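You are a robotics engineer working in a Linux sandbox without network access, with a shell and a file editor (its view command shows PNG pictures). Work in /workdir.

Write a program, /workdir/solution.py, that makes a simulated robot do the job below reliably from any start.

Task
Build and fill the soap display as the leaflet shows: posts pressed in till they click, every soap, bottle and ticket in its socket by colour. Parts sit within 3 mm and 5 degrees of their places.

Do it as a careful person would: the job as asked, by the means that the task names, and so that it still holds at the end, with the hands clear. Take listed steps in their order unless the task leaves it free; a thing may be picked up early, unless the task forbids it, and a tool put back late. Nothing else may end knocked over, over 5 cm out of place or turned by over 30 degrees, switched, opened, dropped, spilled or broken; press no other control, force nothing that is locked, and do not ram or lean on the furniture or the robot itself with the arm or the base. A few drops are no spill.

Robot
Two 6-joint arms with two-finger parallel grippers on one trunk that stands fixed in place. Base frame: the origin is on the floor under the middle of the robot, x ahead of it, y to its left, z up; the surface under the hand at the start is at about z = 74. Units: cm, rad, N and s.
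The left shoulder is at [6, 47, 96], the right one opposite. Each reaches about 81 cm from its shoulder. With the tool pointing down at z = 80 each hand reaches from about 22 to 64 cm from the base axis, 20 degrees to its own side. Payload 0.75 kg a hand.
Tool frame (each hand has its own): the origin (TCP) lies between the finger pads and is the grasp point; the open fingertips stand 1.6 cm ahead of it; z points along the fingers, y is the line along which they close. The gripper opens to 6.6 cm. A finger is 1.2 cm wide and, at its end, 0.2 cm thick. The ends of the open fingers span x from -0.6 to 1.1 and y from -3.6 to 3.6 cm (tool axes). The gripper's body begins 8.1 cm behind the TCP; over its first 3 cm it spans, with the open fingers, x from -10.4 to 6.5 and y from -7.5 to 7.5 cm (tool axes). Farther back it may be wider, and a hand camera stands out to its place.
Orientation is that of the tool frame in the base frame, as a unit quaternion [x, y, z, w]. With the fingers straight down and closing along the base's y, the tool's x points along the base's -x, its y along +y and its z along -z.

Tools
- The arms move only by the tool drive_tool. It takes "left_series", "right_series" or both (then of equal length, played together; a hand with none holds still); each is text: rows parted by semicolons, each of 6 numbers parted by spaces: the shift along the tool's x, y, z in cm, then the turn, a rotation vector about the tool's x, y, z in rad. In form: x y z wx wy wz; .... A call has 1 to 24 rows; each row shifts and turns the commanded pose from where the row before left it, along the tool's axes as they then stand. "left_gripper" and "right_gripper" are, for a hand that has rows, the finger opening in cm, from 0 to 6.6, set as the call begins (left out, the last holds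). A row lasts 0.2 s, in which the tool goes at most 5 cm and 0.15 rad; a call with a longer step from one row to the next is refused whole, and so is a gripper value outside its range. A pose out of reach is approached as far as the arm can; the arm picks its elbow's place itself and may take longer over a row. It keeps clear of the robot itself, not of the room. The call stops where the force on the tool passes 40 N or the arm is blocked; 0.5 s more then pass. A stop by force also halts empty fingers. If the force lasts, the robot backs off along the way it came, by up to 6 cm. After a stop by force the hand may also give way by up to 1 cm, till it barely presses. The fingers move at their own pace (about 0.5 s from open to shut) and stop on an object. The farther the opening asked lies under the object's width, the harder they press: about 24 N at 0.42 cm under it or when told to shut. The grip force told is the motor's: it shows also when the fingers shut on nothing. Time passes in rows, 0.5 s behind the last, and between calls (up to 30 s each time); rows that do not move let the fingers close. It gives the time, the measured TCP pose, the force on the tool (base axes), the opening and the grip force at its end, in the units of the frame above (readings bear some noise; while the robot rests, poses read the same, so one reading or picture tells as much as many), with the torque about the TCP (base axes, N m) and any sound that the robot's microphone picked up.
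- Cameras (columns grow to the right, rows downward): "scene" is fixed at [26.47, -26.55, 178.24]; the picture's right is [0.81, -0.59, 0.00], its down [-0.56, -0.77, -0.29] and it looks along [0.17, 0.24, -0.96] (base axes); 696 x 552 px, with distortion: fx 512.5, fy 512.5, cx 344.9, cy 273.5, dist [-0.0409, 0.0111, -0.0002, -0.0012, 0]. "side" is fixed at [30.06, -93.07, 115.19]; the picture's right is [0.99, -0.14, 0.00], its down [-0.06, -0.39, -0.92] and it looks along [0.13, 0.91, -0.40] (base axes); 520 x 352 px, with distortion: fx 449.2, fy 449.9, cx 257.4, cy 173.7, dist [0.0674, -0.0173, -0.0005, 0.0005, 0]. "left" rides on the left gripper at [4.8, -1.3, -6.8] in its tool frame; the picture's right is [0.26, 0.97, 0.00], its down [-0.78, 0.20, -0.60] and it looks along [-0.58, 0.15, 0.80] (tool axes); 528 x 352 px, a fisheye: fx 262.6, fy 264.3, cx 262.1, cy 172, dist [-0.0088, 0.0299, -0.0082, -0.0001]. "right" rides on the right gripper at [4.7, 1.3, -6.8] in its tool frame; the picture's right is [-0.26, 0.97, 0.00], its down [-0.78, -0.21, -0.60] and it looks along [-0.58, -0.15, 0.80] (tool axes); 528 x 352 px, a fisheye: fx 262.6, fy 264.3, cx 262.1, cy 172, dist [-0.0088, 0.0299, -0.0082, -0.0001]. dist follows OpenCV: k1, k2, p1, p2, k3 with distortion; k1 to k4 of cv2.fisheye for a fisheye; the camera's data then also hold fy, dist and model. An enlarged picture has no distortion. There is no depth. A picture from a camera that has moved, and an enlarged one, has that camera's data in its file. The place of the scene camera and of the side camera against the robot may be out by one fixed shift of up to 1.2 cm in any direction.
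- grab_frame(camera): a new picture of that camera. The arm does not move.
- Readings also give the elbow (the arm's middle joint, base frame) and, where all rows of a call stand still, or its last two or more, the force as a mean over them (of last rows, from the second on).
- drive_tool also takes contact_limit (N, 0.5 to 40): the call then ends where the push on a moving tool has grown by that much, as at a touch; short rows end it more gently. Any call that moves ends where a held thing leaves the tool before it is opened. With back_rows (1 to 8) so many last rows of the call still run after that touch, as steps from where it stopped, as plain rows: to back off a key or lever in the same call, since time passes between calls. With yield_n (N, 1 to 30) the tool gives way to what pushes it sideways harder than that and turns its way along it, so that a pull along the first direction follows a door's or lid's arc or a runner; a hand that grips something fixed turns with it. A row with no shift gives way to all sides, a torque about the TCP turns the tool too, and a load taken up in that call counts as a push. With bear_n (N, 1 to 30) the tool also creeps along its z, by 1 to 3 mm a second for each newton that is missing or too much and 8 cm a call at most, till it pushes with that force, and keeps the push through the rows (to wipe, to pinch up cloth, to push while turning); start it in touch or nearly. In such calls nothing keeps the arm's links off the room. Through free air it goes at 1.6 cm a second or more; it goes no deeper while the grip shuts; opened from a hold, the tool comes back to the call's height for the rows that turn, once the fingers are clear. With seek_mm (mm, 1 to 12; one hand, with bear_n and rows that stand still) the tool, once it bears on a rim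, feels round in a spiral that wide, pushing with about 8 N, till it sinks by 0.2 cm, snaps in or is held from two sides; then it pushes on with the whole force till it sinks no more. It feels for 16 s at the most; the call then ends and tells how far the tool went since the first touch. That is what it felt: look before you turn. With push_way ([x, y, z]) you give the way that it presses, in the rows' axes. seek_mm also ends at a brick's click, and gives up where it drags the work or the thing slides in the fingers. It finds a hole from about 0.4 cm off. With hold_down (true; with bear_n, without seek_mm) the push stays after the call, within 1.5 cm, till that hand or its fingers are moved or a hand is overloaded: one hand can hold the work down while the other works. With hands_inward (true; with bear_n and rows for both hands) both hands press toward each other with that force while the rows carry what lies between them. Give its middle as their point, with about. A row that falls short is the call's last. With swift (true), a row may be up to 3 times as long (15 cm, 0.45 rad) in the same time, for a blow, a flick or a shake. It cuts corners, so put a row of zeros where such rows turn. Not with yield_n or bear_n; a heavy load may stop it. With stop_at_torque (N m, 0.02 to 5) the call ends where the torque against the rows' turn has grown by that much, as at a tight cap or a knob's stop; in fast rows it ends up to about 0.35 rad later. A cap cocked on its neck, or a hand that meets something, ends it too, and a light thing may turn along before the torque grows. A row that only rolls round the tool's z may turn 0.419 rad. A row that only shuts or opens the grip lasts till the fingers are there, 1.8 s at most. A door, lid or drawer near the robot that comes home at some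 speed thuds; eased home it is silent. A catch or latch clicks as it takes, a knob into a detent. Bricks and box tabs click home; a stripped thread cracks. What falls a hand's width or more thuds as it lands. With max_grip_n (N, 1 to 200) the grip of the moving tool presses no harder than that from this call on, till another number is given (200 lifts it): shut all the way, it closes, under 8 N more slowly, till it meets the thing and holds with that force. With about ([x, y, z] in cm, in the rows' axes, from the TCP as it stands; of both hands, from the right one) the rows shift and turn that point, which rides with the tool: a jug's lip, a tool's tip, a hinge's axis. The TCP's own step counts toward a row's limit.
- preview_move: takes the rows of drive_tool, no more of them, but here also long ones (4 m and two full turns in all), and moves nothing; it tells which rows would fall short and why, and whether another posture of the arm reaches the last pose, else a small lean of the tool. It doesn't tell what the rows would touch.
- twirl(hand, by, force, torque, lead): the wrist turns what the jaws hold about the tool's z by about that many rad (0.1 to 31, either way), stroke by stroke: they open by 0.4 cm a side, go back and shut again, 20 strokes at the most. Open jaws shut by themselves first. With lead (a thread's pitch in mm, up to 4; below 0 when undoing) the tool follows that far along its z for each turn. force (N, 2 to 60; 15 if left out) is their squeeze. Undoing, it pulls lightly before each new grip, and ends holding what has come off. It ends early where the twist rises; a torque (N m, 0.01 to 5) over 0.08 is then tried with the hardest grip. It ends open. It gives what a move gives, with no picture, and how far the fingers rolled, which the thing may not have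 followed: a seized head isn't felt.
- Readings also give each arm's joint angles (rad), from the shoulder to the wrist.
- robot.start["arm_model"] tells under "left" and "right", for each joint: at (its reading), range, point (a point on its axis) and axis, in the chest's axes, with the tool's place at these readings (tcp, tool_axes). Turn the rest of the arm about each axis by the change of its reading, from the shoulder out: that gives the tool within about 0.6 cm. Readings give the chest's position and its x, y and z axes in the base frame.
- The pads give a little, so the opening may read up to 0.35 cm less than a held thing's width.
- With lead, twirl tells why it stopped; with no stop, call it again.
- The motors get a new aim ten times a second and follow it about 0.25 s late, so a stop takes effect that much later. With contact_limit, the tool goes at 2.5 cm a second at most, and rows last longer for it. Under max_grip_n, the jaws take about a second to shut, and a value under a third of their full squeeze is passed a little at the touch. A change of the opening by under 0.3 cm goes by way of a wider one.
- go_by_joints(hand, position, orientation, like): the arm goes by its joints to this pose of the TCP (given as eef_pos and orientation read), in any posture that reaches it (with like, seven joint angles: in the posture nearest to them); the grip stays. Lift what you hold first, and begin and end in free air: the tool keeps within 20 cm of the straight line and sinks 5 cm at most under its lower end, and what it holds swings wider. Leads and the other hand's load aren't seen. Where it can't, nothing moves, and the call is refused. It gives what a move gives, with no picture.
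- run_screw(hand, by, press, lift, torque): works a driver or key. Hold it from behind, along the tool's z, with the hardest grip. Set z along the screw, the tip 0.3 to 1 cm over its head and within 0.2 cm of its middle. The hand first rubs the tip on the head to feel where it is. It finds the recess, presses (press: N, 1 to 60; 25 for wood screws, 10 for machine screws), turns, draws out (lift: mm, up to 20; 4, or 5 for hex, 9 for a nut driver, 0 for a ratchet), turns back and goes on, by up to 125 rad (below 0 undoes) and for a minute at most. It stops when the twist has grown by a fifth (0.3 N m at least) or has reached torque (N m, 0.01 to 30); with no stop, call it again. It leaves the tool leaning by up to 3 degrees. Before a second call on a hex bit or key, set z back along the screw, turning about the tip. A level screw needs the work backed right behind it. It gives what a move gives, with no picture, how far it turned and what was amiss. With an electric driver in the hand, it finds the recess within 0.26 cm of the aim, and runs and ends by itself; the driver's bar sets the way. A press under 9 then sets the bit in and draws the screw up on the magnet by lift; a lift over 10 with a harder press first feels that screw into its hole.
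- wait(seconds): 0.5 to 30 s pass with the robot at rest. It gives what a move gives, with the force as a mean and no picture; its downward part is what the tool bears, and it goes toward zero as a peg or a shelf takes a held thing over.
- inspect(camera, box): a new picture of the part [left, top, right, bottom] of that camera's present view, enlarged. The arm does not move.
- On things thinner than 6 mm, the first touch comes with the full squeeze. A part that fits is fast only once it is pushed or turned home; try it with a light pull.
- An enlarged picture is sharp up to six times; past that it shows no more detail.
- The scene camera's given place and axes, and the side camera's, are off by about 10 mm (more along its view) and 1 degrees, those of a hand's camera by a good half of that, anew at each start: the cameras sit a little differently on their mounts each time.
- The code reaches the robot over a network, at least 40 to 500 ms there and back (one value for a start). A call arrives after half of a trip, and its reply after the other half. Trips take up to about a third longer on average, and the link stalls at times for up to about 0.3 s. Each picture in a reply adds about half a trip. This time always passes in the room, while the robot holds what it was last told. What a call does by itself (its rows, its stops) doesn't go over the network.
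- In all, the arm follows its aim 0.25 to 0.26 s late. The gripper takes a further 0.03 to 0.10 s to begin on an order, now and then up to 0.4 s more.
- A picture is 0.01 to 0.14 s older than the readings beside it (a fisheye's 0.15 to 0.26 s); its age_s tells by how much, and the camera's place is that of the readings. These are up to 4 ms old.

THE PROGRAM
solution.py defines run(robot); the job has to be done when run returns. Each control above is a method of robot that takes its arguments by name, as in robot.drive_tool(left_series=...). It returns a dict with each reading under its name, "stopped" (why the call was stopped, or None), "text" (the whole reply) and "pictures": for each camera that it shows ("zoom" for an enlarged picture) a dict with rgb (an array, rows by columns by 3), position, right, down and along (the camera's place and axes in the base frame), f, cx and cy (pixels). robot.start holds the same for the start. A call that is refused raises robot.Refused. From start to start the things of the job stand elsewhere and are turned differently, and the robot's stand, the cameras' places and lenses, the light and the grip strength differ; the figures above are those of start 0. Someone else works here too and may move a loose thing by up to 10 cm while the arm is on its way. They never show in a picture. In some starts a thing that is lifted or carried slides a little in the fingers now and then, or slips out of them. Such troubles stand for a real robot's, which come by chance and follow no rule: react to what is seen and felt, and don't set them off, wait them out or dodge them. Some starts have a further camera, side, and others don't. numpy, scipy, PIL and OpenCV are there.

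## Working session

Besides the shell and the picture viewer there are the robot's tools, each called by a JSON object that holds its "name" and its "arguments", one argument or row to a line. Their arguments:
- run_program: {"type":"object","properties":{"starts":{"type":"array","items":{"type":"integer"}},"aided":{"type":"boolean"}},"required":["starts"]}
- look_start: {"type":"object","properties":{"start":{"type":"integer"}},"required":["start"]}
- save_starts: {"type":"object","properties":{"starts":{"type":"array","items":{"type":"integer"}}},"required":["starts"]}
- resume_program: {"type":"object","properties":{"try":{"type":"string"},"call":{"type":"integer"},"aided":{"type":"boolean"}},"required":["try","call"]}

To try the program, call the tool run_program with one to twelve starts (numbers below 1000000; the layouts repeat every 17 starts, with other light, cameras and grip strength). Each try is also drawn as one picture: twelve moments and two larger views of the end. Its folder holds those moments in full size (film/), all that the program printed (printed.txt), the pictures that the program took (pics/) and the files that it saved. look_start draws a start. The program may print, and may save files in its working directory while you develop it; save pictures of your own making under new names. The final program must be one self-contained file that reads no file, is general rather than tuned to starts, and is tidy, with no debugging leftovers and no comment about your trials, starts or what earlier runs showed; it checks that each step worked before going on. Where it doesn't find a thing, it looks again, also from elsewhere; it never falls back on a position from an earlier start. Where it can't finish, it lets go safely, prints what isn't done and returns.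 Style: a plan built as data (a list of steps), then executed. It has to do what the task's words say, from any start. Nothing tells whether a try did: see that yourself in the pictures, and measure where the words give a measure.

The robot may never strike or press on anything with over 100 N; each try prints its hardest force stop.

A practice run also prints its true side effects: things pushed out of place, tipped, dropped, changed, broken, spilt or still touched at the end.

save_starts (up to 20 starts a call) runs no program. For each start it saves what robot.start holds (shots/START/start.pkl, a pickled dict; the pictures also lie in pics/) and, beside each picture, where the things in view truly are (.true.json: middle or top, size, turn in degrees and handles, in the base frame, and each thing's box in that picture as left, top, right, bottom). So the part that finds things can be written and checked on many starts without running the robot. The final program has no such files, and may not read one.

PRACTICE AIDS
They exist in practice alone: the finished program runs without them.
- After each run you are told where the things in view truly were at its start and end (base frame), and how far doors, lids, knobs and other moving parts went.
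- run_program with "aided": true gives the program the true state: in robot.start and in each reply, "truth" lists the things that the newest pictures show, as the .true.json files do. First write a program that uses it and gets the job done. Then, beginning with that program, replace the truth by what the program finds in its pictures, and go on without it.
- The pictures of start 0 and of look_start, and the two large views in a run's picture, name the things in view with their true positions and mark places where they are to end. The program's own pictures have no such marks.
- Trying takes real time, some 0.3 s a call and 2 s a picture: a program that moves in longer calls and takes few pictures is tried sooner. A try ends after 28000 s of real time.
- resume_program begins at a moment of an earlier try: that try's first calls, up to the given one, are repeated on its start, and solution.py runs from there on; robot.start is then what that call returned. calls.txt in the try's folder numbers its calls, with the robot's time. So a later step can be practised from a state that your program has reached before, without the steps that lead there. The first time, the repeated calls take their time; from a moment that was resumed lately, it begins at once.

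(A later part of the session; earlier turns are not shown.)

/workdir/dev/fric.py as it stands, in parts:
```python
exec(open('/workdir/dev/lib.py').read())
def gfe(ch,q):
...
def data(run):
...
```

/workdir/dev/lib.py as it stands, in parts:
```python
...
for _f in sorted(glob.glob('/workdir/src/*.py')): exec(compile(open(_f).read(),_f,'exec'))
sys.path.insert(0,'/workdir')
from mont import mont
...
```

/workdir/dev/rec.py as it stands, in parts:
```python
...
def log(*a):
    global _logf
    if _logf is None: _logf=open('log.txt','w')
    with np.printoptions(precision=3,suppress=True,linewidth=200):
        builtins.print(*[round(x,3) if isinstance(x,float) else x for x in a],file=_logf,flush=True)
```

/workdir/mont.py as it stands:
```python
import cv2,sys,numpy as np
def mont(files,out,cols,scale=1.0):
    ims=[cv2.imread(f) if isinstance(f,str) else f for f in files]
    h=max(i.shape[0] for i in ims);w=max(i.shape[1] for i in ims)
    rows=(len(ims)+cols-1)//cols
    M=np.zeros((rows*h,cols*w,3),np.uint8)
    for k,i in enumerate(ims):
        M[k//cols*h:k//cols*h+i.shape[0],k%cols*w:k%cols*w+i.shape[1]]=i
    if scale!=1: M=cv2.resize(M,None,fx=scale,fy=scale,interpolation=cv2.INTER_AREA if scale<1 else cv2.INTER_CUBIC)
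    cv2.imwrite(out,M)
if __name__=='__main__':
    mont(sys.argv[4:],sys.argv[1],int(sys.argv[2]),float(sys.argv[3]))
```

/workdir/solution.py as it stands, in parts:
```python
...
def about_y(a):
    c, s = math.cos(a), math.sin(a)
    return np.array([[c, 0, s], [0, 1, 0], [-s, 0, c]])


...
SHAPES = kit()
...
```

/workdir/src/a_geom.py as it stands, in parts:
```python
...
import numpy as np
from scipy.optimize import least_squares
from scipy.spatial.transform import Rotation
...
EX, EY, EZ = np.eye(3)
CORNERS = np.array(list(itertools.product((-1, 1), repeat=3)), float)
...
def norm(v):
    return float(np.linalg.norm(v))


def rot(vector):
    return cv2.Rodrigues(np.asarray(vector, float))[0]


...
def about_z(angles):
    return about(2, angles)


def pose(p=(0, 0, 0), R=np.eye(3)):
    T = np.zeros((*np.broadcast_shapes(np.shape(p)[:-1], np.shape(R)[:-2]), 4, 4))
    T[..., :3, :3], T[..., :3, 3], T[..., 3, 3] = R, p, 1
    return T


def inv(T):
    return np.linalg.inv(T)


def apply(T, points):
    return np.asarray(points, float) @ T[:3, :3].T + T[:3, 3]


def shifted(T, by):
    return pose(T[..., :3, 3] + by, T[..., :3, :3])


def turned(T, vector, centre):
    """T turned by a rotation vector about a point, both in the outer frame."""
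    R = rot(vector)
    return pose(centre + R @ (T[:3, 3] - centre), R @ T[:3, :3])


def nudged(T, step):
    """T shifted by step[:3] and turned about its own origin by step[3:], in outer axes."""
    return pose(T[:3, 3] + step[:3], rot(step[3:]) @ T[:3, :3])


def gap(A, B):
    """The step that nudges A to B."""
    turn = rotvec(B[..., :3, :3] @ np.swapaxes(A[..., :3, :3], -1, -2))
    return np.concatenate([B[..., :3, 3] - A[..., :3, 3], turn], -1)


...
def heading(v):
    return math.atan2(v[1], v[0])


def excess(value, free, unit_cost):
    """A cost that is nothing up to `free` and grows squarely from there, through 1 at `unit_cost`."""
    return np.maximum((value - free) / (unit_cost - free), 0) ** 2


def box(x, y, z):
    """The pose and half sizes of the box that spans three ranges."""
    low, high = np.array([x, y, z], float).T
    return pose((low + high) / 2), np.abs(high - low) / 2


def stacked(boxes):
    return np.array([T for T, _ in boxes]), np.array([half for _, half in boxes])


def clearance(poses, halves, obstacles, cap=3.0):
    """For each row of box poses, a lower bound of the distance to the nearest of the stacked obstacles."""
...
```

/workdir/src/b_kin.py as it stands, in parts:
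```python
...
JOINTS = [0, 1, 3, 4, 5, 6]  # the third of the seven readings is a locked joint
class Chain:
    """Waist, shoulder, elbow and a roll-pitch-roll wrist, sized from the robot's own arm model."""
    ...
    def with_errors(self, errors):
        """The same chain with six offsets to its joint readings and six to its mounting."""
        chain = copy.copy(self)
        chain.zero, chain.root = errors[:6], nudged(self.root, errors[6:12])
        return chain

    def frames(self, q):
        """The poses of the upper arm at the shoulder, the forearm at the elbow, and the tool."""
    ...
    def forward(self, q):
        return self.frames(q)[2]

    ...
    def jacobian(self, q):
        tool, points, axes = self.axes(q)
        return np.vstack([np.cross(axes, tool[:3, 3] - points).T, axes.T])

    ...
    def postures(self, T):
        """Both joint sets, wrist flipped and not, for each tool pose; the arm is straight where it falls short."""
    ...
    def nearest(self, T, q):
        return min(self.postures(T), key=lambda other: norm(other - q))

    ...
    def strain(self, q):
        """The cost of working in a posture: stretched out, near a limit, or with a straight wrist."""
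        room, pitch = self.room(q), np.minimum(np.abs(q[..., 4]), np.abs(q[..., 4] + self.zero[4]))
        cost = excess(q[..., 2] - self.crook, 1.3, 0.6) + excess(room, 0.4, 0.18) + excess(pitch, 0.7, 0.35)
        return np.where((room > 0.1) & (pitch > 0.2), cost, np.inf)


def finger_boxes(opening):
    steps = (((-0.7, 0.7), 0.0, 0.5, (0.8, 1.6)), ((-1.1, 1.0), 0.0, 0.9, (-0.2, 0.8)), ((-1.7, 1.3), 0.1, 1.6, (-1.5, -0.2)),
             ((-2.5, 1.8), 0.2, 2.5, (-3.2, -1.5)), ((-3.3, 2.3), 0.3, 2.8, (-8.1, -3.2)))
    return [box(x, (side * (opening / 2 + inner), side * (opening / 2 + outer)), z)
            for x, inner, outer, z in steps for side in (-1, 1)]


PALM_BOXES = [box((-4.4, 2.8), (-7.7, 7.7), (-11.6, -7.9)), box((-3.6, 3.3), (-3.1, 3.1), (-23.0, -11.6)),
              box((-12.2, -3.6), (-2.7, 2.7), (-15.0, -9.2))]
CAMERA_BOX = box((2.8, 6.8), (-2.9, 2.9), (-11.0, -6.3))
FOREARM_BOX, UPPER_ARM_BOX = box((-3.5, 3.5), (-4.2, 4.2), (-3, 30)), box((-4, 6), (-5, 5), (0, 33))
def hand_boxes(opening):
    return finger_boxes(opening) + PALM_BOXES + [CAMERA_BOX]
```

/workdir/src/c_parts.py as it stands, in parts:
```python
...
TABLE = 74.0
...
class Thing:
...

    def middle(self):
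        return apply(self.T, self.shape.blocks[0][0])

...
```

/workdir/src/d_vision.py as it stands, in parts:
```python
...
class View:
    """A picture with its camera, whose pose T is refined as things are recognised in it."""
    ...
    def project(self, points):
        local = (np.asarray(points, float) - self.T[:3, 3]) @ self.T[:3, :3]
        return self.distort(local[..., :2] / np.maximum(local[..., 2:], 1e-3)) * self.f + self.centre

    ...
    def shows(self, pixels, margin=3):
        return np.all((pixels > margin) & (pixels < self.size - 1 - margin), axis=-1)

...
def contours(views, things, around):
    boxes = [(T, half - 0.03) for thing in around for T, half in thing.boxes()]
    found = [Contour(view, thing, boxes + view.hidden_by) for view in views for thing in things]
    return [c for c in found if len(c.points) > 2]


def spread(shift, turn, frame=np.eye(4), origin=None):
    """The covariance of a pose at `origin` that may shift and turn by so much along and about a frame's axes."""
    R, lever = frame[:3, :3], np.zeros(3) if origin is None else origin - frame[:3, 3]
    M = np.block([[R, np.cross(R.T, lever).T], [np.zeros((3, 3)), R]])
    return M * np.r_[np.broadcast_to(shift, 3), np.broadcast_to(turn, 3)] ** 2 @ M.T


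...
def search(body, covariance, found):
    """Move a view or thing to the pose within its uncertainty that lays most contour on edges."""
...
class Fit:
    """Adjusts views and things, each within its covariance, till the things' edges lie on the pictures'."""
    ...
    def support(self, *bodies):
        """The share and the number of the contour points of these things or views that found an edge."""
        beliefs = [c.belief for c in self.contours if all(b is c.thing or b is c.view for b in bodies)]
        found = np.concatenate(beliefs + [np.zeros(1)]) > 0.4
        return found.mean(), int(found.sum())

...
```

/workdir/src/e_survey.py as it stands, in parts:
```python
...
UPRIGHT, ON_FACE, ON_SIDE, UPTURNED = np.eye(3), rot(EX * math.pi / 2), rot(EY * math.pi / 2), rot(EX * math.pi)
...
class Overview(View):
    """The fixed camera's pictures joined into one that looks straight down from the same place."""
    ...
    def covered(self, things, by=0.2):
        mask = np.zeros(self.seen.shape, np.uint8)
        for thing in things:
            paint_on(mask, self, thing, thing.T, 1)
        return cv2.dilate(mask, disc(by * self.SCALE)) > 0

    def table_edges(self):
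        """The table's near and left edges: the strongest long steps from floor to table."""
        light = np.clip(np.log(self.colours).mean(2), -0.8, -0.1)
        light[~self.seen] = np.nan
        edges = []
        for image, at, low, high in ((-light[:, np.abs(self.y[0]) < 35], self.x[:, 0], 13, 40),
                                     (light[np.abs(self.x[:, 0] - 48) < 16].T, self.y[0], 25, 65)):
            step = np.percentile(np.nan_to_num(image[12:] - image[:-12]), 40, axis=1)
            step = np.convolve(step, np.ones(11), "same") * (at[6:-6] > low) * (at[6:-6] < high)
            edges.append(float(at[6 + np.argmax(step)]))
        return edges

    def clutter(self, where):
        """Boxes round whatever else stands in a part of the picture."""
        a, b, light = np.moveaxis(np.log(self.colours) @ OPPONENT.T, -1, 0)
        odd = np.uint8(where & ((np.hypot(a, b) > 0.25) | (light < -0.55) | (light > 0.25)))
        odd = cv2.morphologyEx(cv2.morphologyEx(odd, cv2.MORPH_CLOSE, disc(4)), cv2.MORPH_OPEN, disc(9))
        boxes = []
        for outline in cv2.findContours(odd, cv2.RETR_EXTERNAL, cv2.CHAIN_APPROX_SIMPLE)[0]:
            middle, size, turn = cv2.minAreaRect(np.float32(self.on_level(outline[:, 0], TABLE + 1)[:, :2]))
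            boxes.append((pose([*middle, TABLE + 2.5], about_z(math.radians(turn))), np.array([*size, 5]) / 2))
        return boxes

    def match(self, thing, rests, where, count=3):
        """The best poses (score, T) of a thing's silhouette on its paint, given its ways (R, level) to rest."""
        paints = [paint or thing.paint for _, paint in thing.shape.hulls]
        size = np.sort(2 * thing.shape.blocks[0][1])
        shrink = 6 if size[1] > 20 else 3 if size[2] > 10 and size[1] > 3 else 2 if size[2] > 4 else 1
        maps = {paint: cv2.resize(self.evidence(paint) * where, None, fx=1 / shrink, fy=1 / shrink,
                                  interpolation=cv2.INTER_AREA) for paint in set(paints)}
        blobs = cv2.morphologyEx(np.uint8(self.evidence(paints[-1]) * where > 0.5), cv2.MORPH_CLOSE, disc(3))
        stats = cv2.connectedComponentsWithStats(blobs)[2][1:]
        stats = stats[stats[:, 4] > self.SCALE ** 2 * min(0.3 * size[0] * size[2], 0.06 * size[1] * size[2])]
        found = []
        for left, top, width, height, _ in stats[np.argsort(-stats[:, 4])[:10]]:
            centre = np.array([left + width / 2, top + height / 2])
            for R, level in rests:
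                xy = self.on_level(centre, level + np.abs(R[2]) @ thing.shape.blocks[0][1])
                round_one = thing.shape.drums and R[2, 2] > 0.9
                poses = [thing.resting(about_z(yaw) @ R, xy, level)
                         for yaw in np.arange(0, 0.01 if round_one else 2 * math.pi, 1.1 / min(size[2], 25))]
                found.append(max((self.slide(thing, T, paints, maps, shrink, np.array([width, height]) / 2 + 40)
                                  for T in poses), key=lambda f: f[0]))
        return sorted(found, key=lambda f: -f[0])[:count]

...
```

```bash
cd /workdir && cat > src/f_arm.py <<'E'


# ---------------------------------------------------------------- one arm

class Trouble(Exception):
    """A step did not go as it should."""


def line(A, B, pace):
    """Poses from A (left out) to B, `pace` cm apart at most."""
    step = gap(A, B)
    count = max(1, math.ceil(max(norm(step[:3]) / pace, norm(step[3:]) / min(0.1, 0.06 * pace))))
    return [nudged(A, step * (i + 1) / count) for i in range(count)]


class Arm:
    """Moves one arm by true tool poses, allowing for its calibration, its sag and its joints' friction."""

    SAG = np.array([0, 2.4, 1.9, 16, 8, 35]) / 1000  # rad for each N m of weight
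    STICK = np.array([3.5, 0, 4.5, 2.5, 2.5, 3.5]) / 1000  # rad by which a moving joint trails
    STICK_BY_LOAD = np.array([0, 1.4, 0, 0, 0, 0]) / 1000
    PARKED = np.array([-0.9, 0, 1.5, 0, 1.5, 0])

    def __init__(self, robot, side):
        self.robot, self.side = robot, side
        start = robot.start
        chest = pose(start["chest position"], np.transpose(start["chest axes"]))
        self.chain = self.nominal = Chain(start["arm_model"][side], chest)
        self.read(start)
        self.aim = self.nominal.forward(self.q)
        self.mount = self.nominal_mount = inv(self.aim) @ View(start["pictures"][side]).T
        self.held = self.in_hand = None

    def __repr__(self):
        return f"{self.side} arm"

    def read(self, reply):
        """Take in a reply; the joint angles are sharpened by the finer reading of the tool's pose."""
        values = {key[len(self.side) + 1:]: value for key, value in reply.items() if key.startswith(self.side)}
        T = pose(values["eef_pos"], Rotation.from_quat(values["orientation"]).as_matrix())
        q = np.array(values["joint angles"], float)[JOINTS]
        weights = np.repeat([0.07, 0.7], 3)
        J = self.nominal.jacobian(q) * weights[:, None]
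        self.q = q + np.linalg.solve(J.T @ J + np.eye(6), J.T @ (weights * gap(self.nominal.forward(q), T)))
        self.opening, self.force = values["gripper_width"], np.array(values["ft_force"], float)
        self.stopped, self.said = reply.get("stopped"), reply.get("text", "")

    def heard(self, reply):
        self.read(reply)
        if self.held:
            self.held.T = self.tool() @ self.in_hand

    def tool(self):
        return self.chain.forward(self.q)

    def boxes(self):
        upper, fore, tool = self.chain.frames(self.q)
        parts = [(upper, UPPER_ARM_BOX), (fore, FOREARM_BOX)] + [(tool, b) for b in hand_boxes(self.opening)]
        return [(frame @ T, half) for frame, (T, half) in parts]

    def camera(self, q, errors):
        return self.nominal.with_errors(errors).forward(q) @ self.nominal_mount @ nudged(np.eye(4), errors[12:])

    def calibrate(self, postures, cameras):
        """Find the errors of joints, mounting and camera from the camera poses seen in some postures."""
        def misfit(errors):
            return np.r_[(gap(self.camera(postures, errors), cameras) / SIGHTING).ravel(), errors / ARM_ERRORS]
        errors = least_squares(misfit, np.zeros(18), x_scale=ARM_ERRORS, loss="soft_l1").x
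        errors = least_squares(misfit, errors, x_scale=ARM_ERRORS, loss="cauchy", f_scale=4).x
        self.chain, self.mount = self.nominal.with_errors(errors), self.nominal_mount @ nudged(np.eye(4), errors[12:])

    def view(self):
        view = View(self.robot.grab_frame(camera=self.side)["pictures"][self.side])
        self.q = self.q + np.linalg.lstsq(self.nominal.jacobian(self.q), gap(
            self.nominal.forward(self.q), view.T @ inv(self.nominal_mount)), rcond=1e-3)[0]
        view.T = self.tool() @ self.mount
        view.hidden_by = [(self.tool() @ T, half) for T, half in finger_boxes(self.opening)]
        return view

    def lead(self, q, way):
        """The command under which the joints, moving along `way`, come to rest at q."""
        weight = self.nominal.weight(q)
        return q - self.SAG * weight + (self.STICK + self.STICK_BY_LOAD * np.abs(weight)) * np.tanh(way / 0.002)

    def swing(self, q):
        """Go straight through joint space."""
        command = self.lead(q, q - self.q)
        aim = self.nominal.forward(command)
        self.heard(self.robot.go_by_joints(
            hand=self.side, position=aim[:3, 3].tolist(), like=np.insert(command, 2, 0).tolist(),
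            orientation=Rotation.from_matrix(aim[:3, :3]).as_quat().tolist()))
        self.aim = aim

    def drive(self, aims, opening=None, **options):
        """Send commanded poses as rows."""
        if opening is not None:
            options[f"{self.side}_gripper"] = float(np.clip(opening, 0, 6.6))
        rows = []
        for aim in aims:
            for part in line(self.aim, aim, 4.8):
                rows.append(" ".join(f"{v:.6f}" for v in gap(np.eye(4), inv(self.aim) @ part)))
                self.aim = part
        for first in range(0, len(rows), 24):
            self.heard(self.robot.drive_tool(**{f"{self.side}_series": ";".join(rows[first:first + 24])}, **options))
            if self.stopped:
                return

    def glide(self, poses, rest=True, **options):
        """Pass through tool poses, one each row; at rest the command eases off, so that friction holds the joints."""
        q, commands = self.q, []
        for T in poses:
            q, before = self.chain.nearest(T, q), q
            commands.append(self.lead(q, q - before))
        if rest:
            commands += [commands[-1], self.lead(q, 0)]
        self.drive(self.nominal.forward(np.array(commands)), **options)

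    def move(self, T, pace=2.0, **options):
        self.glide(line(self.tool(), T, pace), **options)

    def settle(self, T, within, tries=3):
        for _ in range(tries):
            if norm(gap(self.tool(), T)[:3]) < within:
                return
            self.move(T)

    def grip(self, opening, **options):
        self.drive([self.aim] * 2, opening, **options)


ARM_ERRORS = np.array([0.02] * 3 + [0.07] * 3 + [1.8] * 3 + [0.02] * 3 + [0.8] * 3 + [0.012] * 3)
SIGHTING = np.repeat([0.06, 0.002], 3)
E
cat > src/g_plan.py <<'E'


# ---------------------------------------------------------------- choosing grips and paths

PAD = np.array([0, 0, 1.1])  # where the fingers touch, in the tool's frame
Grip = namedtuple("Grip", "T width cost")  # the tool's pose in the part's frame
Stance = namedtuple("Stance", "cost hold q")  # hold: the grip's T, turned by one of the part's symmetries

# for each kind: the axis along which the fingers close, the width there, the places to touch and a cost
HOLDS = {
    "support": [(EY, 5.2, [(x, 0, z) for x in (-0.45, 0.45) for z in (3.0, 4.2)], 0),
                (EX, 1.2, [(0, 0, 3.5), (0, 0, 4.7)], 0.5)],
    "shelf": [(EY, 5.2, [(0, 0, 0.9), (0, 0, 1.2)], 0)],
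    "post": [(EX, 1.6, [(0, y, z) for y in (-0.3, 0.3) for z in (10.5, 12, 14)], 0),
             (EY, 1.4, [(x, 0, z) for x in (-0.3, 0.3) for z in (10.5, 12, 14)], 0)],
    "header": [(EY, 0.6, [(0, 0, 4.8), (0, 0, 5.7)], 0)],
    "bottle": [(EX, 3.2, [(0, 0, 4.4), (0, 0, 5.6)], 0)],
    "soap": [(EX, 4.0, [(0, 0, 4.6), (0, 0, 5.5)], 0), (EY, 2.6, [(0, 0, 4.6), (0, 0, 5.5)], 0)],
    "ticket": [(EX, 3.3, [(0, 0, 2.2), (0, 0, 2.7)], 0), (EY, 0.5, [(0, 0, 2.2), (0, 0, 2.7)], 0)],
}
LIFT, BACK_OFF = 4.0, 5.0
SPREAD_TO_TAKE, SPREAD_TO_LEAVE = 1.5, 0.6


def grips_for(kind):
    grips, own = [], stacked(Thing(kind, None, np.eye(4)).boxes())
    for axis, width, points, cost in HOLDS[kind]:
        for point, sign, angle in itertools.product(points, (1, -1), np.radians(np.arange(0, 360, 10))):
            y, z = sign * axis, rot(axis * angle) @ -EZ
            R = np.c_[np.cross(y, z), y, z]
            grips.append(Grip(pose(point - R @ PAD, R), width, cost + 0.1 * (point[2] - points[0][2])))
    grips = Grip(*map(np.array, zip(*grips)))
    palm, halves = stacked(PALM_BOXES + [CAMERA_BOX])
    free = clearance(grips.T[:, None] @ palm, halves, own) > 0.4
    return Grip(*(column[free] for column in grips))


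def symmetries(kind):
    return pose(R=about_z(np.arange(0, 2 * math.pi - 0.01, math.pi / 9 if kind == "bottle" else math.pi)))


def backed_off(T, by=BACK_OFF):
    return T @ pose(-by * EZ)


def effort(chain, T):
    """The strain of working at tool poses, with room to lift and to back off, and the better posture for each."""
    q = chain.postures(T)
    cost = chain.strain(q)
    for other in (shifted(T, LIFT * EZ), backed_off(T)):
        beside = chain.postures(other)
        cost = cost + 0.3 * chain.strain(beside) + np.where(np.abs(beside - q).max(-1) < 0.9, 0, np.inf)
    better = cost.argmin(-1)[..., None]
    return np.take_along_axis(cost, better, -1)[..., 0], np.take_along_axis(q, better[..., None], -2)[..., 0, :]


def crowding(T, openings, obstacles):
    """The cost of the hand's nearness to obstacles at tool poses and on its ways in and out."""
    cost = np.zeros(len(T))
    for opening in np.unique(openings):
        fingers, palm = finger_boxes(min(opening, 6.6)), PALM_BOXES + [CAMERA_BOX]
        for (local, halves), least, ample in ((stacked(palm), 0.3, 2.0), (stacked(fingers), 0.1, 0.7)):
            room = np.where((openings == opening) & np.isfinite(cost), ample, 0)
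            for at in (T, backed_off(T), shifted(T, LIFT * EZ), backed_off(T, 2)):
                open_ = room > least
                if open_.any():
                    room[open_] = np.minimum(room[open_], clearance(at[open_, None] @ local, halves, obstacles, ample))
            cost += np.where(openings == opening, np.where(room > least, 2 * excess(room, ample, least), np.inf), 0)
    return cost


def stances(arm, kind, T, grips, spread_, obstacles):
    """For each grip, the best way in which an arm can hold a part that lies at T."""
    holds = symmetries(kind)[:, None] @ grips.T
    cost, q = effort(arm.chain, T @ holds)
    ok = np.isfinite(cost) & ((T @ holds)[..., 2, 2] < 0.2)
    cost[~ok] = np.inf
    cost[ok] += crowding(T @ holds[ok], np.broadcast_to(grips.width + spread_, ok.shape)[ok], obstacles)
    ok = np.isfinite(cost)
    if ok.any():
        room = clearance(arm.chain.frames(q[ok])[1][:, None] @ FOREARM_BOX[0], FOREARM_BOX[1], obstacles)
        cost[ok] += np.where(room > 1.0, excess(room, 3.0, 1.5), np.inf)
    best, each = cost.argmin(0), np.arange(cost.shape[1])
    return Stance(cost[best, each], holds[best, each], q[best, each])


def pick_row(table, index):
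    return type(table)(*(column[index] for column in table))


class Router:
    """Finds joint-space ways for an arm, and what it holds, round obstacles."""

    SWEEP = np.array([70, 70, 50, 25, 25, 14])  # cm that the arm's parts move for a rad of each joint

    def __init__(self, arm, obstacles, margin):
        self.chain, self.obstacles, self.margin = arm.chain, obstacles, margin
        fingers = [box((-1.7, 1.3), (-arm.opening / 2 - 1.6, arm.opening / 2 + 1.6), (-1.5, 1.6)),
                   box((-3.3, 2.3), (-arm.opening / 2 - 2.8, arm.opening / 2 + 2.8), (-8.1, -1.5))]
        self.local, halves = stacked(fingers + PALM_BOXES + [CAMERA_BOX] + (arm.held.boxes(arm.in_hand) if arm.held else []))
        self.halves = np.vstack([UPPER_ARM_BOX[1], FOREARM_BOX[1], halves])

    def room(self, q):
        upper, fore, tool = (frame[:, None] for frame in self.chain.frames(q))
        poses = np.concatenate([upper @ UPPER_ARM_BOX[0], fore @ FOREARM_BOX[0], tool @ self.local], 1)
        return clearance(poses, self.halves, self.obstacles, self.margin + 0.1)

    def clear(self, a, b):
        q = np.linspace(a, b, 3 + int(norm((b - a) * self.SWEEP) / 1.5))
        tcp = self.chain.forward(q)[:, :3, 3]
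        if np.linalg.norm(tcp - np.linspace(tcp[0], tcp[-1], len(q)), axis=1).max() > 16 or \
                tcp[:, 2].min() < min(tcp[0, 2], tcp[-1, 2]) - 3.5:
            return False
        needed = np.full(len(q), self.margin)
        for end, room in self.ends:
            needed = np.minimum(needed, room - 0.2 + 0.1 * np.linalg.norm((q - end) * self.SWEEP, axis=1))
        return all(np.all(self.room(q[first::3]) >= needed[first::3]) for first in range(3))

    def stops(self, start, goal, count, random):
        """Postures to pass through: above and behind both ends, and between them."""
        ends = np.array([start, goal])[random.integers(2, size=count)]
        T = self.chain.forward(ends)
        T = shifted(T, random.uniform(0, 20, (count, 1)) * EZ - random.uniform(0, 12, (count, 1)) * T[:, :3, 2]
                    + random.uniform(0, 0.25, (count, 1)) * (self.chain.root[:3, 3] - T[:, :3, 3]) * [1, 1, 0])
        near = np.array([self.chain.nearest(*pair) for pair in zip(T, ends)])
        between = near + random.uniform(0, 1, (count, 1)) * (near[::-1] - near) + random.normal(size=(count, 6)) * 8 / self.SWEEP
        q = np.vstack([near, between])
        q = q[(self.chain.room(q) > 0.08) & (np.abs(q[:, 4]) > 0.15)]
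        return q[self.room(q) > self.margin] if len(q) else q

    def route(self, start, goal):
        """The postures of a short way: the shortest path through random stops, its legs checked only when used."""
        self.ends = list(zip((start, goal), self.room(np.array([start, goal]))))
        if self.clear(start, goal):
            return [goal]
        for count in (30, 120):
            nodes = np.vstack([start, goal, self.stops(start, goal, count, np.random.default_rng(count))])
            lengths = np.linalg.norm((nodes[:, None] - nodes) * self.SWEEP, axis=2) + 20
            checked = set()
            for _ in range(12 * count):
                distance, before = dijkstra(lengths, indices=0, return_predecessors=True)
                if np.isinf(distance[1]):
                    break
                path = [1]
                while path[0]:
                    path.insert(0, before[path[0]])
                for leg in zip(path, path[1:]):
                    if leg not in checked and not self.clear(*nodes[list(leg)]):
                        lengths[leg] = lengths[leg[::-1]] = np.inf
                        break
                    checked.add(leg)
                else:
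                    return list(nodes[path[1:]])
        return None
E
sed -i 's/^from scipy.optimize import least_squares/from scipy.optimize import least_squares\nfrom scipy.sparse.csgraph import dijkstra/' src/a_geom.py
python3 - <<'E'
s=open('/workdir/src/e_survey.py').read()
s=s.replace(s[s.index('    def table_edges'):s.index('    def clutter')],'')
s=s.replace('''    def match(self, thing, rests, where, count=3):''','''    def match(self, thing, rests, where, count=3):''')
open('/workdir/src/e_survey.py','w').write(s)
E
cat > src/h_bench.py <<'E'


# ---------------------------------------------------------------- what is known of the bench

COLOURS = ["pink", "yellow", "green", "blue", "purple"]  # the leaflet's order, from the left
IN_HOLDER = TABLE + 0.4

# what to look for, large things first: kind, paint, and how it is laid out
INVENTORY = ([("leaflet", "white", rot(-0.53 * EX), TABLE + 1), ("base", "wood", UPRIGHT, TABLE),
              ("shelf", "wood", UPRIGHT, TABLE), ("header", "teal", UPRIGHT, IN_HOLDER)]
             + [("support", "wood", ON_SIDE, TABLE)] * 2
             + [("soap", colour, UPRIGHT, TABLE) for colour in COLOURS]
             + [("bottle", colour, UPRIGHT, TABLE) for colour in ("orange", "orange", "white", "white")]
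             + [("post", "white", ON_FACE, TABLE)] * 2 + [("rack", "dark", UPRIGHT, TABLE)]
             + [("ticket", colour, UPRIGHT, IN_HOLDER) for colour in COLOURS])


def on_its_level(thing, shift, turn):
    """The covariance of a thing that may lie somewhat shifted and turned, but neither higher nor tilted."""
    return spread([shift, shift, 0.02], [0.002, 0.002, turn], pose(thing.middle()), thing.T[:3, 3])


class FixedCamera:
    def __init__(self, robot, name):
        self.robot, self.name = robot, name
        self.whole = View(robot.start["pictures"][name])

    def picture(self, box_=None):
        if box_ is None:
            view = View(self.robot.grab_frame(camera=self.name)["pictures"][self.name], self.whole.grey)
        else:
            box_ = [int(v) for v in np.clip(box_, 0, np.tile(self.whole.size, 2))]
            view = View(self.robot.inspect(camera=self.name, box=box_)["pictures"]["zoom"], self.whole.grey)
        view.T = self.whole.T
        return view

    def close_up(self, points):
        """An enlarged picture round some points, or None where they are out of view."""
        pixels = self.whole.project(points)
        if self.whole.shows(pixels).mean() < 0.5:
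            return None
        middle, size = (pixels.max(0) + pixels.min(0)) / 2, self.whole.size
        half = size / 2 * np.clip(((np.ptp(pixels, axis=0) + 16) / size).max(), 1 / 6, 1)
        middle = np.clip(middle, half, size - half)
        return self.picture(np.r_[middle - half, middle + half])

    def overview(self, areas):
        """The whole view, sharpened in some areas (x range, y range) of the table."""
        corners = [apply(T, CORNERS * half) for T, half in (box(x, y, (TABLE, TABLE)) for x, y in areas)]
        return Overview([view for view in [self.picture(), *map(self.close_up, corners)] if view])


class Bench:
    def __init__(self, robot):
        self.scene = FixedCamera(robot, "scene")
        self.side = FixedCamera(robot, "side") if "side" in robot.start["pictures"] else None
        self.things, self.clutter, self.seated = [], [], {}

    def all(self, kind):
        return [thing for thing in self.things if thing.kind == kind]

    def survey(self):
        """Find everything, and the scene camera's true height and tilt."""
        top = self.scene.overview(itertools.product(((22, 46), (46, 70)), ((-48, -16), (-16, 16), (16, 48))))
        self.things = []
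        for kind, paint, R, level in INVENTORY:
            thing = Thing(kind, paint)
            where = top.seen & ~top.covered([other for other in self.things if other.kind != "rack"])
            if kind == "ticket":
                where &= top.covered(self.all("rack"), 2.5)
            found = top.match(thing, [(R, level)], where & ((top.x < 82) | (kind == "leaflet")))
            if not found or found[0][0] < 0.15:
                raise Trouble(f"the {thing} is not to be seen")
            thing.T = found[0][1]
            self.things.append(thing)
            if kind == "base":
                self.base = thing
                self.level_camera(top)
        header, = self.all("header")
        free = {thing: on_its_level(thing, 0.5, 0.08) for thing in self.things}
        free.update({top: spread([0.01, 0.01, 1], [0.02, 0.02, 1e-4]), self.things[0]: spread(1.5, 0.1)})
        Fit([top], self.things, free, self.things, reaches=(9, 5, 3))
        self.things.append(Thing("stand", "dark", shifted(header.T, (TABLE - IN_HOLDER) * EZ)))
        straight_down = pose(self.scene.whole.T[:3, 3], np.c_[-EY, -EX, -EZ])
        self.scene.whole.T, self.scene.whole.grey = top.T @ inv(straight_down) @ self.scene.whole.T, top.grey
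        self.top = top
        corners = np.vstack([thing.corners() for thing in self.things[1:]])
        self.near_edge, self.left_edge = corners[:, 0].min(), corners[:, 1].max()
        self.clutter = top.clutter(top.seen & ~top.covered(self.things, 1.5) & (top.x > self.near_edge)
                                   & (top.x < 78) & (top.y < self.left_edge))
        for thing in self.all("support") + self.all("post"):
            self.tell_ends(thing, self.scene.close_up(thing.corners()), on_its_level(thing, 0.4, 0.04))

    def tell_ends(self, thing, view, covariance):
        """Fit a thing as it was found and turned end for end, and keep the better fit."""
        fits = []
        for thing.T in (thing.T, turned(thing.T, math.pi * EZ, (thing.corners().max(0) + thing.corners().min(0)) / 2)):
            search(thing, covariance, contours([view], [thing], self.things))
            fits.append((Fit([view], [thing], {thing: covariance}, self.things).support(thing)[0], thing.T))
        thing.T = max(fits, key=lambda fit: fit[0])[1]
        log("ends", thing, [round(float(f[0]), 2) for f in fits], thing.T[:3, 2])

    def level_camera(self, top):
        """Take the camera's height from the size in which it shows the base."""
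        self.tell_ends(self.base, top, spread([0.6, 0.6, 2], [0.01, 0.01, 0.05]))
        rise = (TABLE + 2.2 - self.base.T[2, 3]) * EZ
        top.T, self.base.T = shifted(top.T, rise), pose(self.base.T[:3, 3] + rise, about_z(heading(self.base.T[:3, 0])))

    def obstacles(self, but=()):
        table = box((15, 120), (-150, 70), (TABLE - 20, TABLE - 0.15))
        return [table] + self.clutter + [b for thing in self.things if thing not in but for b in thing.boxes()]

    def follow_base(self):
        for thing, T in self.seated.items():
            thing.T = self.base.T @ T
E
python3 - <<'E'
s=open('/workdir/src/c_parts.py').read()
s=s.replace('''    def middle(self):''','''    def corners(self, T=None):
        return np.vstack([apply(frame, CORNERS * half) for frame, half in self.boxes(T)])

    def middle(self):''')
open('/workdir/src/c_parts.py','w').write(s)
E
```

```text
(no output)
```

```bash
cd /workdir && python3 - <<'E'
s=open('/workdir/src/e_survey.py').read()
s=s.replace('''        stats = stats[stats[:, 4] > self.SCALE ** 2 * min(0.3 * size[0] * size[2], 0.06 * size[1] * size[2])]
''','''        area = stats[:, 4] / self.SCALE ** 2
        stats = stats[(area > min(0.3 * size[0], 0.06 * size[1]) * size[2]) & (area < 7 * size[1] * size[2])]
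''')
open('/workdir/src/e_survey.py','w').write(s)
E
cat > src/i_work.py <<'E'


# ---------------------------------------------------------------- moving about and looking

class Worker:
    def __init__(self, robot):
        self.robot = robot
        self.arms = [Arm(robot, "left"), Arm(robot, "right")]
        self.bench = Bench(robot)

    def other(self, arm):
        return self.arms[arm is self.arms[0]]

    def travel(self, arm, q, margin=2.5):
        obstacles = stacked(self.bench.obstacles(but=[arm.held]) + self.other(arm).boxes())
        for least in (margin, 0.6 * margin, 0.3 * margin):
            route = Router(arm, obstacles, least).route(arm.q, q)
            if route:
                break
        else:
            raise Trouble(f"the {arm} finds no free way")
        for stop in route:
            arm.swing(stop)
            if arm.stopped:
                raise Trouble(f"the {arm} was stopped: {arm.stopped}")

    def park(self, *arms):
        for arm in arms or self.arms:
            if np.abs(arm.q - arm.PARKED).max() > 0.1:
                self.travel(arm, arm.PARKED)

    def lookouts(self, arm, count):
        """Postures from which the hand's camera sees the parts, chosen to tell most about the arm's errors."""
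        random, tries = np.random.default_rng(0), 1500
        marks = [thing.middle() for kind in ("base", "base", "shelf", "post", "rack") for thing in self.bench.all(kind)]
        turn = about_z(random.uniform(0, 7, tries))
        R = turn @ about_y(math.pi - random.uniform(0, 1.3, tries)) @ about_z(random.uniform(0, 7, tries)) @ arm.mount[:3, :3]
        eyes = np.array(marks)[random.integers(len(marks), size=tries)] - random.uniform(24, 34, (tries, 1)) * R[..., 2]
        T = (pose(eyes, R) @ inv(arm.mount))
        q = arm.chain.postures(T[(R[:, 2, 2] < -0.55) & (T[:, 2, 3] > TABLE + 15)]).reshape(-1, 6)
        q = q[arm.chain.strain(q) < 2.5]
        q = q[Router(arm, stacked(self.bench.obstacles()), 6.0).room(q) > 6.0]
        seen = arm.camera(q, np.zeros(18))
        J = np.stack([gap(seen, arm.camera(q, 0.01 * step)) / SIGHTING / 0.01 for step in np.diag(ARM_ERRORS)], -1)
        known, told, chosen = np.eye(18), J.transpose(0, 2, 1) @ J, []
        for _ in range(count):
            chosen.append(np.argmax(np.linalg.slogdet(known + told)[1]))
            known = known + told[chosen[-1]]
        return sorted(q[chosen], key=lambda posture: posture[3])

    def calibrate(self):
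        """Picture the parts from many postures; adjust parts and cameras together; fit each arm's errors."""
        bench, shots = self.bench, {}
        marks = [thing for thing in bench.things if thing.kind in ("base", "shelf", "support", "header", "soap", "post")]

        def register(view, covariance):
            prior = view.T
            search(view, covariance, contours([view], marks, bench.things))
            return Fit([view], marks, {view: covariance}, bench.things, {view: prior}).support(view)

        def fit_arms():
            for arm_ in self.arms:
                own = [(q_, view.T) for view, (by, q_) in shots.items() if by is arm_ and view in good]
                if len(own) < 4:
                    raise Trouble(f"the camera of the {arm_} does not make out the parts")
                arm_.calibrate(*map(np.array, zip(*own)))

        for arm in self.arms:
            for q in self.lookouts(arm, 9):
                self.travel(arm, q, 5.0)
                arm.grip(6.6)
                view = arm.view()
                shots[view] = arm, arm.q
            self.park(arm)
        for shift, turn in ((1.5, 0.05), (0.4, 0.015)):
            good = []
            for view, (arm, q) in shots.items():
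                view.T = arm.chain.forward(q) @ arm.mount
                share, count = register(view, spread(shift, turn))
                log("reg", arm, share, count)
                if share > 0.5 and count > 80:
                    good.append(view)
            fit_arms()
        fixed = [bench.top]
        side = bench.side and bench.side.close_up(np.vstack([thing.corners() for thing in marks[:2]]))
        if side and register(side, spread(1.8, 0.02))[0] > 0.45:
            fixed.append(side)
        before = bench.top.T
        free = {view: spread(1, 0.03) for view in good + fixed}
        free.update({thing: on_its_level(thing, 0.2, 0.03) for thing in marks})
        fit = Fit(good + fixed, marks, free, bench.things, reaches=(5, 3))
        log("bundle", [round(float(fit.support(v)[0]), 2) for v in good + fixed], gap(before, bench.top.T))
        fit_arms()
        for view, (arm, q) in shots.items():
            log(arm, q, gap(arm.chain.forward(q) @ arm.mount, view.T))
        bench.scene.whole.T = bench.top.T @ inv(before) @ bench.scene.whole.T
        if side in fixed:
            bench.side.whole.T = side.T
        else:
            bench.side = None
E
cat > dev/rec.py <<'E'


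# ---- development recorder
import pickle, time, builtins, traceback, sys, os
class Rec:
    def __init__(self, robot, n=0):
        global REC
        REC=self
        self._r=robot; self.start=robot.start; self.Refused=robot.Refused; self.truth=None
        self._f=open('calls.pkl','wb'); self.n=n; self.t=0; self._save('start',{},robot.start)
    def _save(self,name,k,r):
        r=dict(r)
        if r.get('pictures'):
            r['pictures']={c:dict(p,rgb=cv2.imencode('.png',p['rgb'],[cv2.IMWRITE_PNG_COMPRESSION,1])[1]) for c,p in r['pictures'].items()}
        pickle.dump((name,k,r),self._f); self._f.flush()
    def __getattr__(self,name):
        fn=getattr(self._r,name)
        def call(**k):
            r=fn(**k); self.n+=1; self.t=r.get('time',self.t); self._save(name,k,r); self.truth=r.get('truth',self.truth)
            if r.get('stopped') or r.get('sound') or r.get('sounds'): log('  !!',name,r.get('stopped'),r.get('sound'),r.get('sounds'))
            return r
        return call
_logf=None;REC=None;_t0=time.time()
def log(*a):
    global _logf
    if _logf is None: _logf=open('log.txt','w')
    with np.printoptions(precision=3,suppress=True,linewidth=250):
        builtins.print('[%d %.0f]'%((REC.n,REC.t) if REC else (0,0)),*[round(float(x),3) if isinstance(x,float) else x for x in a],file=_logf,flush=True)
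class _P(pickle.Pickler):
    def persistent_id(s,o):
        if isinstance(o,Rec): return ('robot',)
        if isinstance(o,Shape): return ('shape',[k for k,v in SHAPES.items() if v is o][0])
        if isinstance(o,type) and globals().get(o.__name__) is o and o.__module__==Rec.__module__: return ('class',o.__name__)
class _U(pickle.Unpickler):
    def persistent_load(s,i): return REC if i[0]=='robot' else SHAPES[i[1]] if i[0]=='shape' else globals()[i[1]]
def save(w,name=None):
    top=getattr(w.bench,'top',None)
    if top: top.maps={}
    with open('state_%s.pkl'%(name or REC.n),'wb') as f: _P(f).dump((REC.n,w.__dict__))
    log('saved',name)
def load(cls,robot,path):
    r=Rec(robot) if robot else None
    n,d=_U(open(path,'rb')).load();w=cls.__new__(cls);w.__dict__.update(d)
    if r: r.n=n
    return w
def show(p,level=150):
    i=(p['rgb'] if isinstance(p,dict) else p)[:,:,::-1].astype(float); return np.ascontiguousarray(np.clip(i*level/np.percentile(i,80),0,255).astype(np.uint8))
def draw(fit,view,scale=1):
    im=cv2.resize(show(view.rgb),None,fx=scale,fy=scale,interpolation=cv2.INTER_CUBIC)
    for c in fit.contours:
        if c.view is view:
            for p,b in zip(view.project(apply(c.thing.T,c.points)),c.belief):
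                cv2.circle(im,tuple((((p+.5)*scale-.5)*8).astype(int)),6,(0,255,0) if b>.4 else (0,0,255),-1,cv2.LINE_AA,3)
    return im
def snap(fit,views,name):
    os.makedirs('fit',exist_ok=True)
    for i,v in enumerate(views): cv2.imwrite('fit/%04d_%s_%d.jpg'%(REC.n,name,i),draw(fit,v))
E
python3 - <<'E'
s=open('/workdir/dev/lib.py').read()
s=s.replace("sys.path.insert","exec(compile(open('/workdir/dev/rec.py').read(),'rec','exec'))\ndef log(*a): print(*a)\nsys.path.insert",1)
open('/workdir/dev/lib.py','w').write(s)
E
cat > /tmp/e.py <<'E'
def run(robot):
    w=Worker(Rec(robot))
    w.park(); w.bench.survey(); log('surveyed',time.time()-_t0)
    w.calibrate(); log('cal',time.time()-_t0)
    for a in w.arms: log(a,a.chain.zero,gap(a.nominal.root,a.chain.root),gap(a.nominal_mount,a.mount))
    for t in w.bench.things: log(t,t.middle(),t.T[:3,0],t.T[:3,2])
    save(w,'cal')
E
cat > build.sh <<'E'
#!/bin/bash
cd /workdir; cat src/*.py dev/rec.py ${1:-/tmp/e.py} > solution.py; python3 -c "import ast;ast.parse(open('solution.py').read())"
E
chmod +x build.sh; ./build.sh
cat > /tmp/a.py <<'E'
exec(open('/workdir/dev/lib.py').read())
class Fake:
    def __init__(s,n):
        s.start=pickle.load(open(f'shots/{n}/start.pkl','rb'));s.d=pickle.load(open(f'runs/004_start{n}/data.pkl','rb'));s.z=['base','shelf','rack','g1','g2','right','right','right','posts','posts']
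    def grab_frame(s,camera): return {'pictures':{camera:s.d['scene']}}
    def inspect(s,camera,box): return {'pictures':{'zoom':s.d[s.z.pop(0)]}}
for n in [0,9]:
    w=Worker(Fake(n));w.bench.survey();print(w.bench.near_edge,w.bench.left_edge,len(w.bench.clutter))
    for a in w.arms: a.swing=lambda q,a=a:(setattr(a,'q',q),print('  ',q))
    t=time.time();w.park()
    a=w.arms[n%2]
    for q in w.lookouts(a,9): print(round(time.time()-t,2));w.travel(a,q,5.)
E
python3 /tmp/a.py
```

```text
ends wood base [0.35, 0.83] [-0.005 -0.021  1.   ]
ends wood support [0.73, 0.7] [ 0.447 -0.894  0.   ]
ends wood support [0.5, 0.54] [ 0.12   0.993 -0.001]
ends white post [0.87, 0.98] [ 0.99  -0.139 -0.001]
ends white post [0.86, 0.99] [ 0.997  0.073 -0.003]
27.448293221570836 36.631316792291145 10
   [-0.03   0.015  1.253  0.453  1.687  1.247]
   [-0.9  0.   1.5  0.   1.5  0. ]
   [-0.9  0.   1.5  0.   1.5  0. ]
0.02
   [-0.476 -0.176  1.655 -0.642  1.541  0.276]
   [ 0.111 -0.113  1.726 -1.503 -0.247  1.899]
   [ 0.28   0.092  1.988 -2.939 -0.979  1.445]
0.05
   [ 0.332  0.456  1.577 -2.574 -1.554  2.948]
0.05
   [ 0.319  0.651  1.076 -2.537 -1.343 -0.691]
0.05
   [ 1.427  0.641  1.264 -1.91   0.284 -2.476]
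   [ 1.725  0.874  1.131 -1.275  1.351 -2.289]
0.06
   [ 1.61   1.044  0.733 -0.842  1.991 -0.264]
0.06
   [ 1.255 -0.1    2.309 -0.669  1.093  0.156]
0.06
   [ 0.796  0.931  0.653  0.125  1.662 -1.72 ]
0.06
   [0.485 0.465 1.815 1.521 0.91  1.535]
0.06
   [ 1.554  0.337  1.991  1.603 -0.506  0.5  ]
ends wood base [0.45, 0.97] [-0.003  0.002  1.   ]
ends wood support [0.71, 0.8] [-0.215 -0.977 -0.001]
ends wood support [0.71, 0.71] [ 0.482 -0.876 -0.001]
ends white post [0.93, 0.81] [ 1.    -0.011 -0.   ]
ends white post [0.82, 0.92] [ 1.     0.007 -0.   ]
26.502822820666047 46.2607043598624 4
   [-0.9  0.   1.5  0.   1.5  0. ]
   [-0.028  0.011  1.29   0.452  1.653  1.249]
   [-0.9  0.   1.5  0.   1.5  0. ]
0.04
   [-0.54  -0.142  1.619 -0.629  1.526  0.171]
   [-0.1    0.     1.604 -1.459 -0.297  1.549]
   [-0.032  0.254  1.786 -2.872 -1.082  0.915]
0.07
   [-0.144  0.015  2.188 -2.47  -0.666  0.131]
0.07
   [ 1.109  0.307  1.775 -2.226 -0.18  -2.246]
   [ 1.498  0.812  1.236 -1.602  0.615 -2.326]
0.07
   [ 0.86   0.94   0.681 -0.056  1.94   1.394]
0.07
   [ 0.873  0.901  0.668  0.005  1.563 -2.259]
0.08
   [-0.253  0.22   2.161  1.274  1.325  0.537]
0.08
   [-0.253  0.22   2.161  1.274  1.325  0.537]
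0.08
   [ 1.176  0.163  1.847  1.492 -0.686  2.06 ]
   [ 1.694  0.529  1.935  1.778 -1.362  2.658]
0.08
   [ 1.473  0.258  1.837  2.866 -0.866 -1.908]
```

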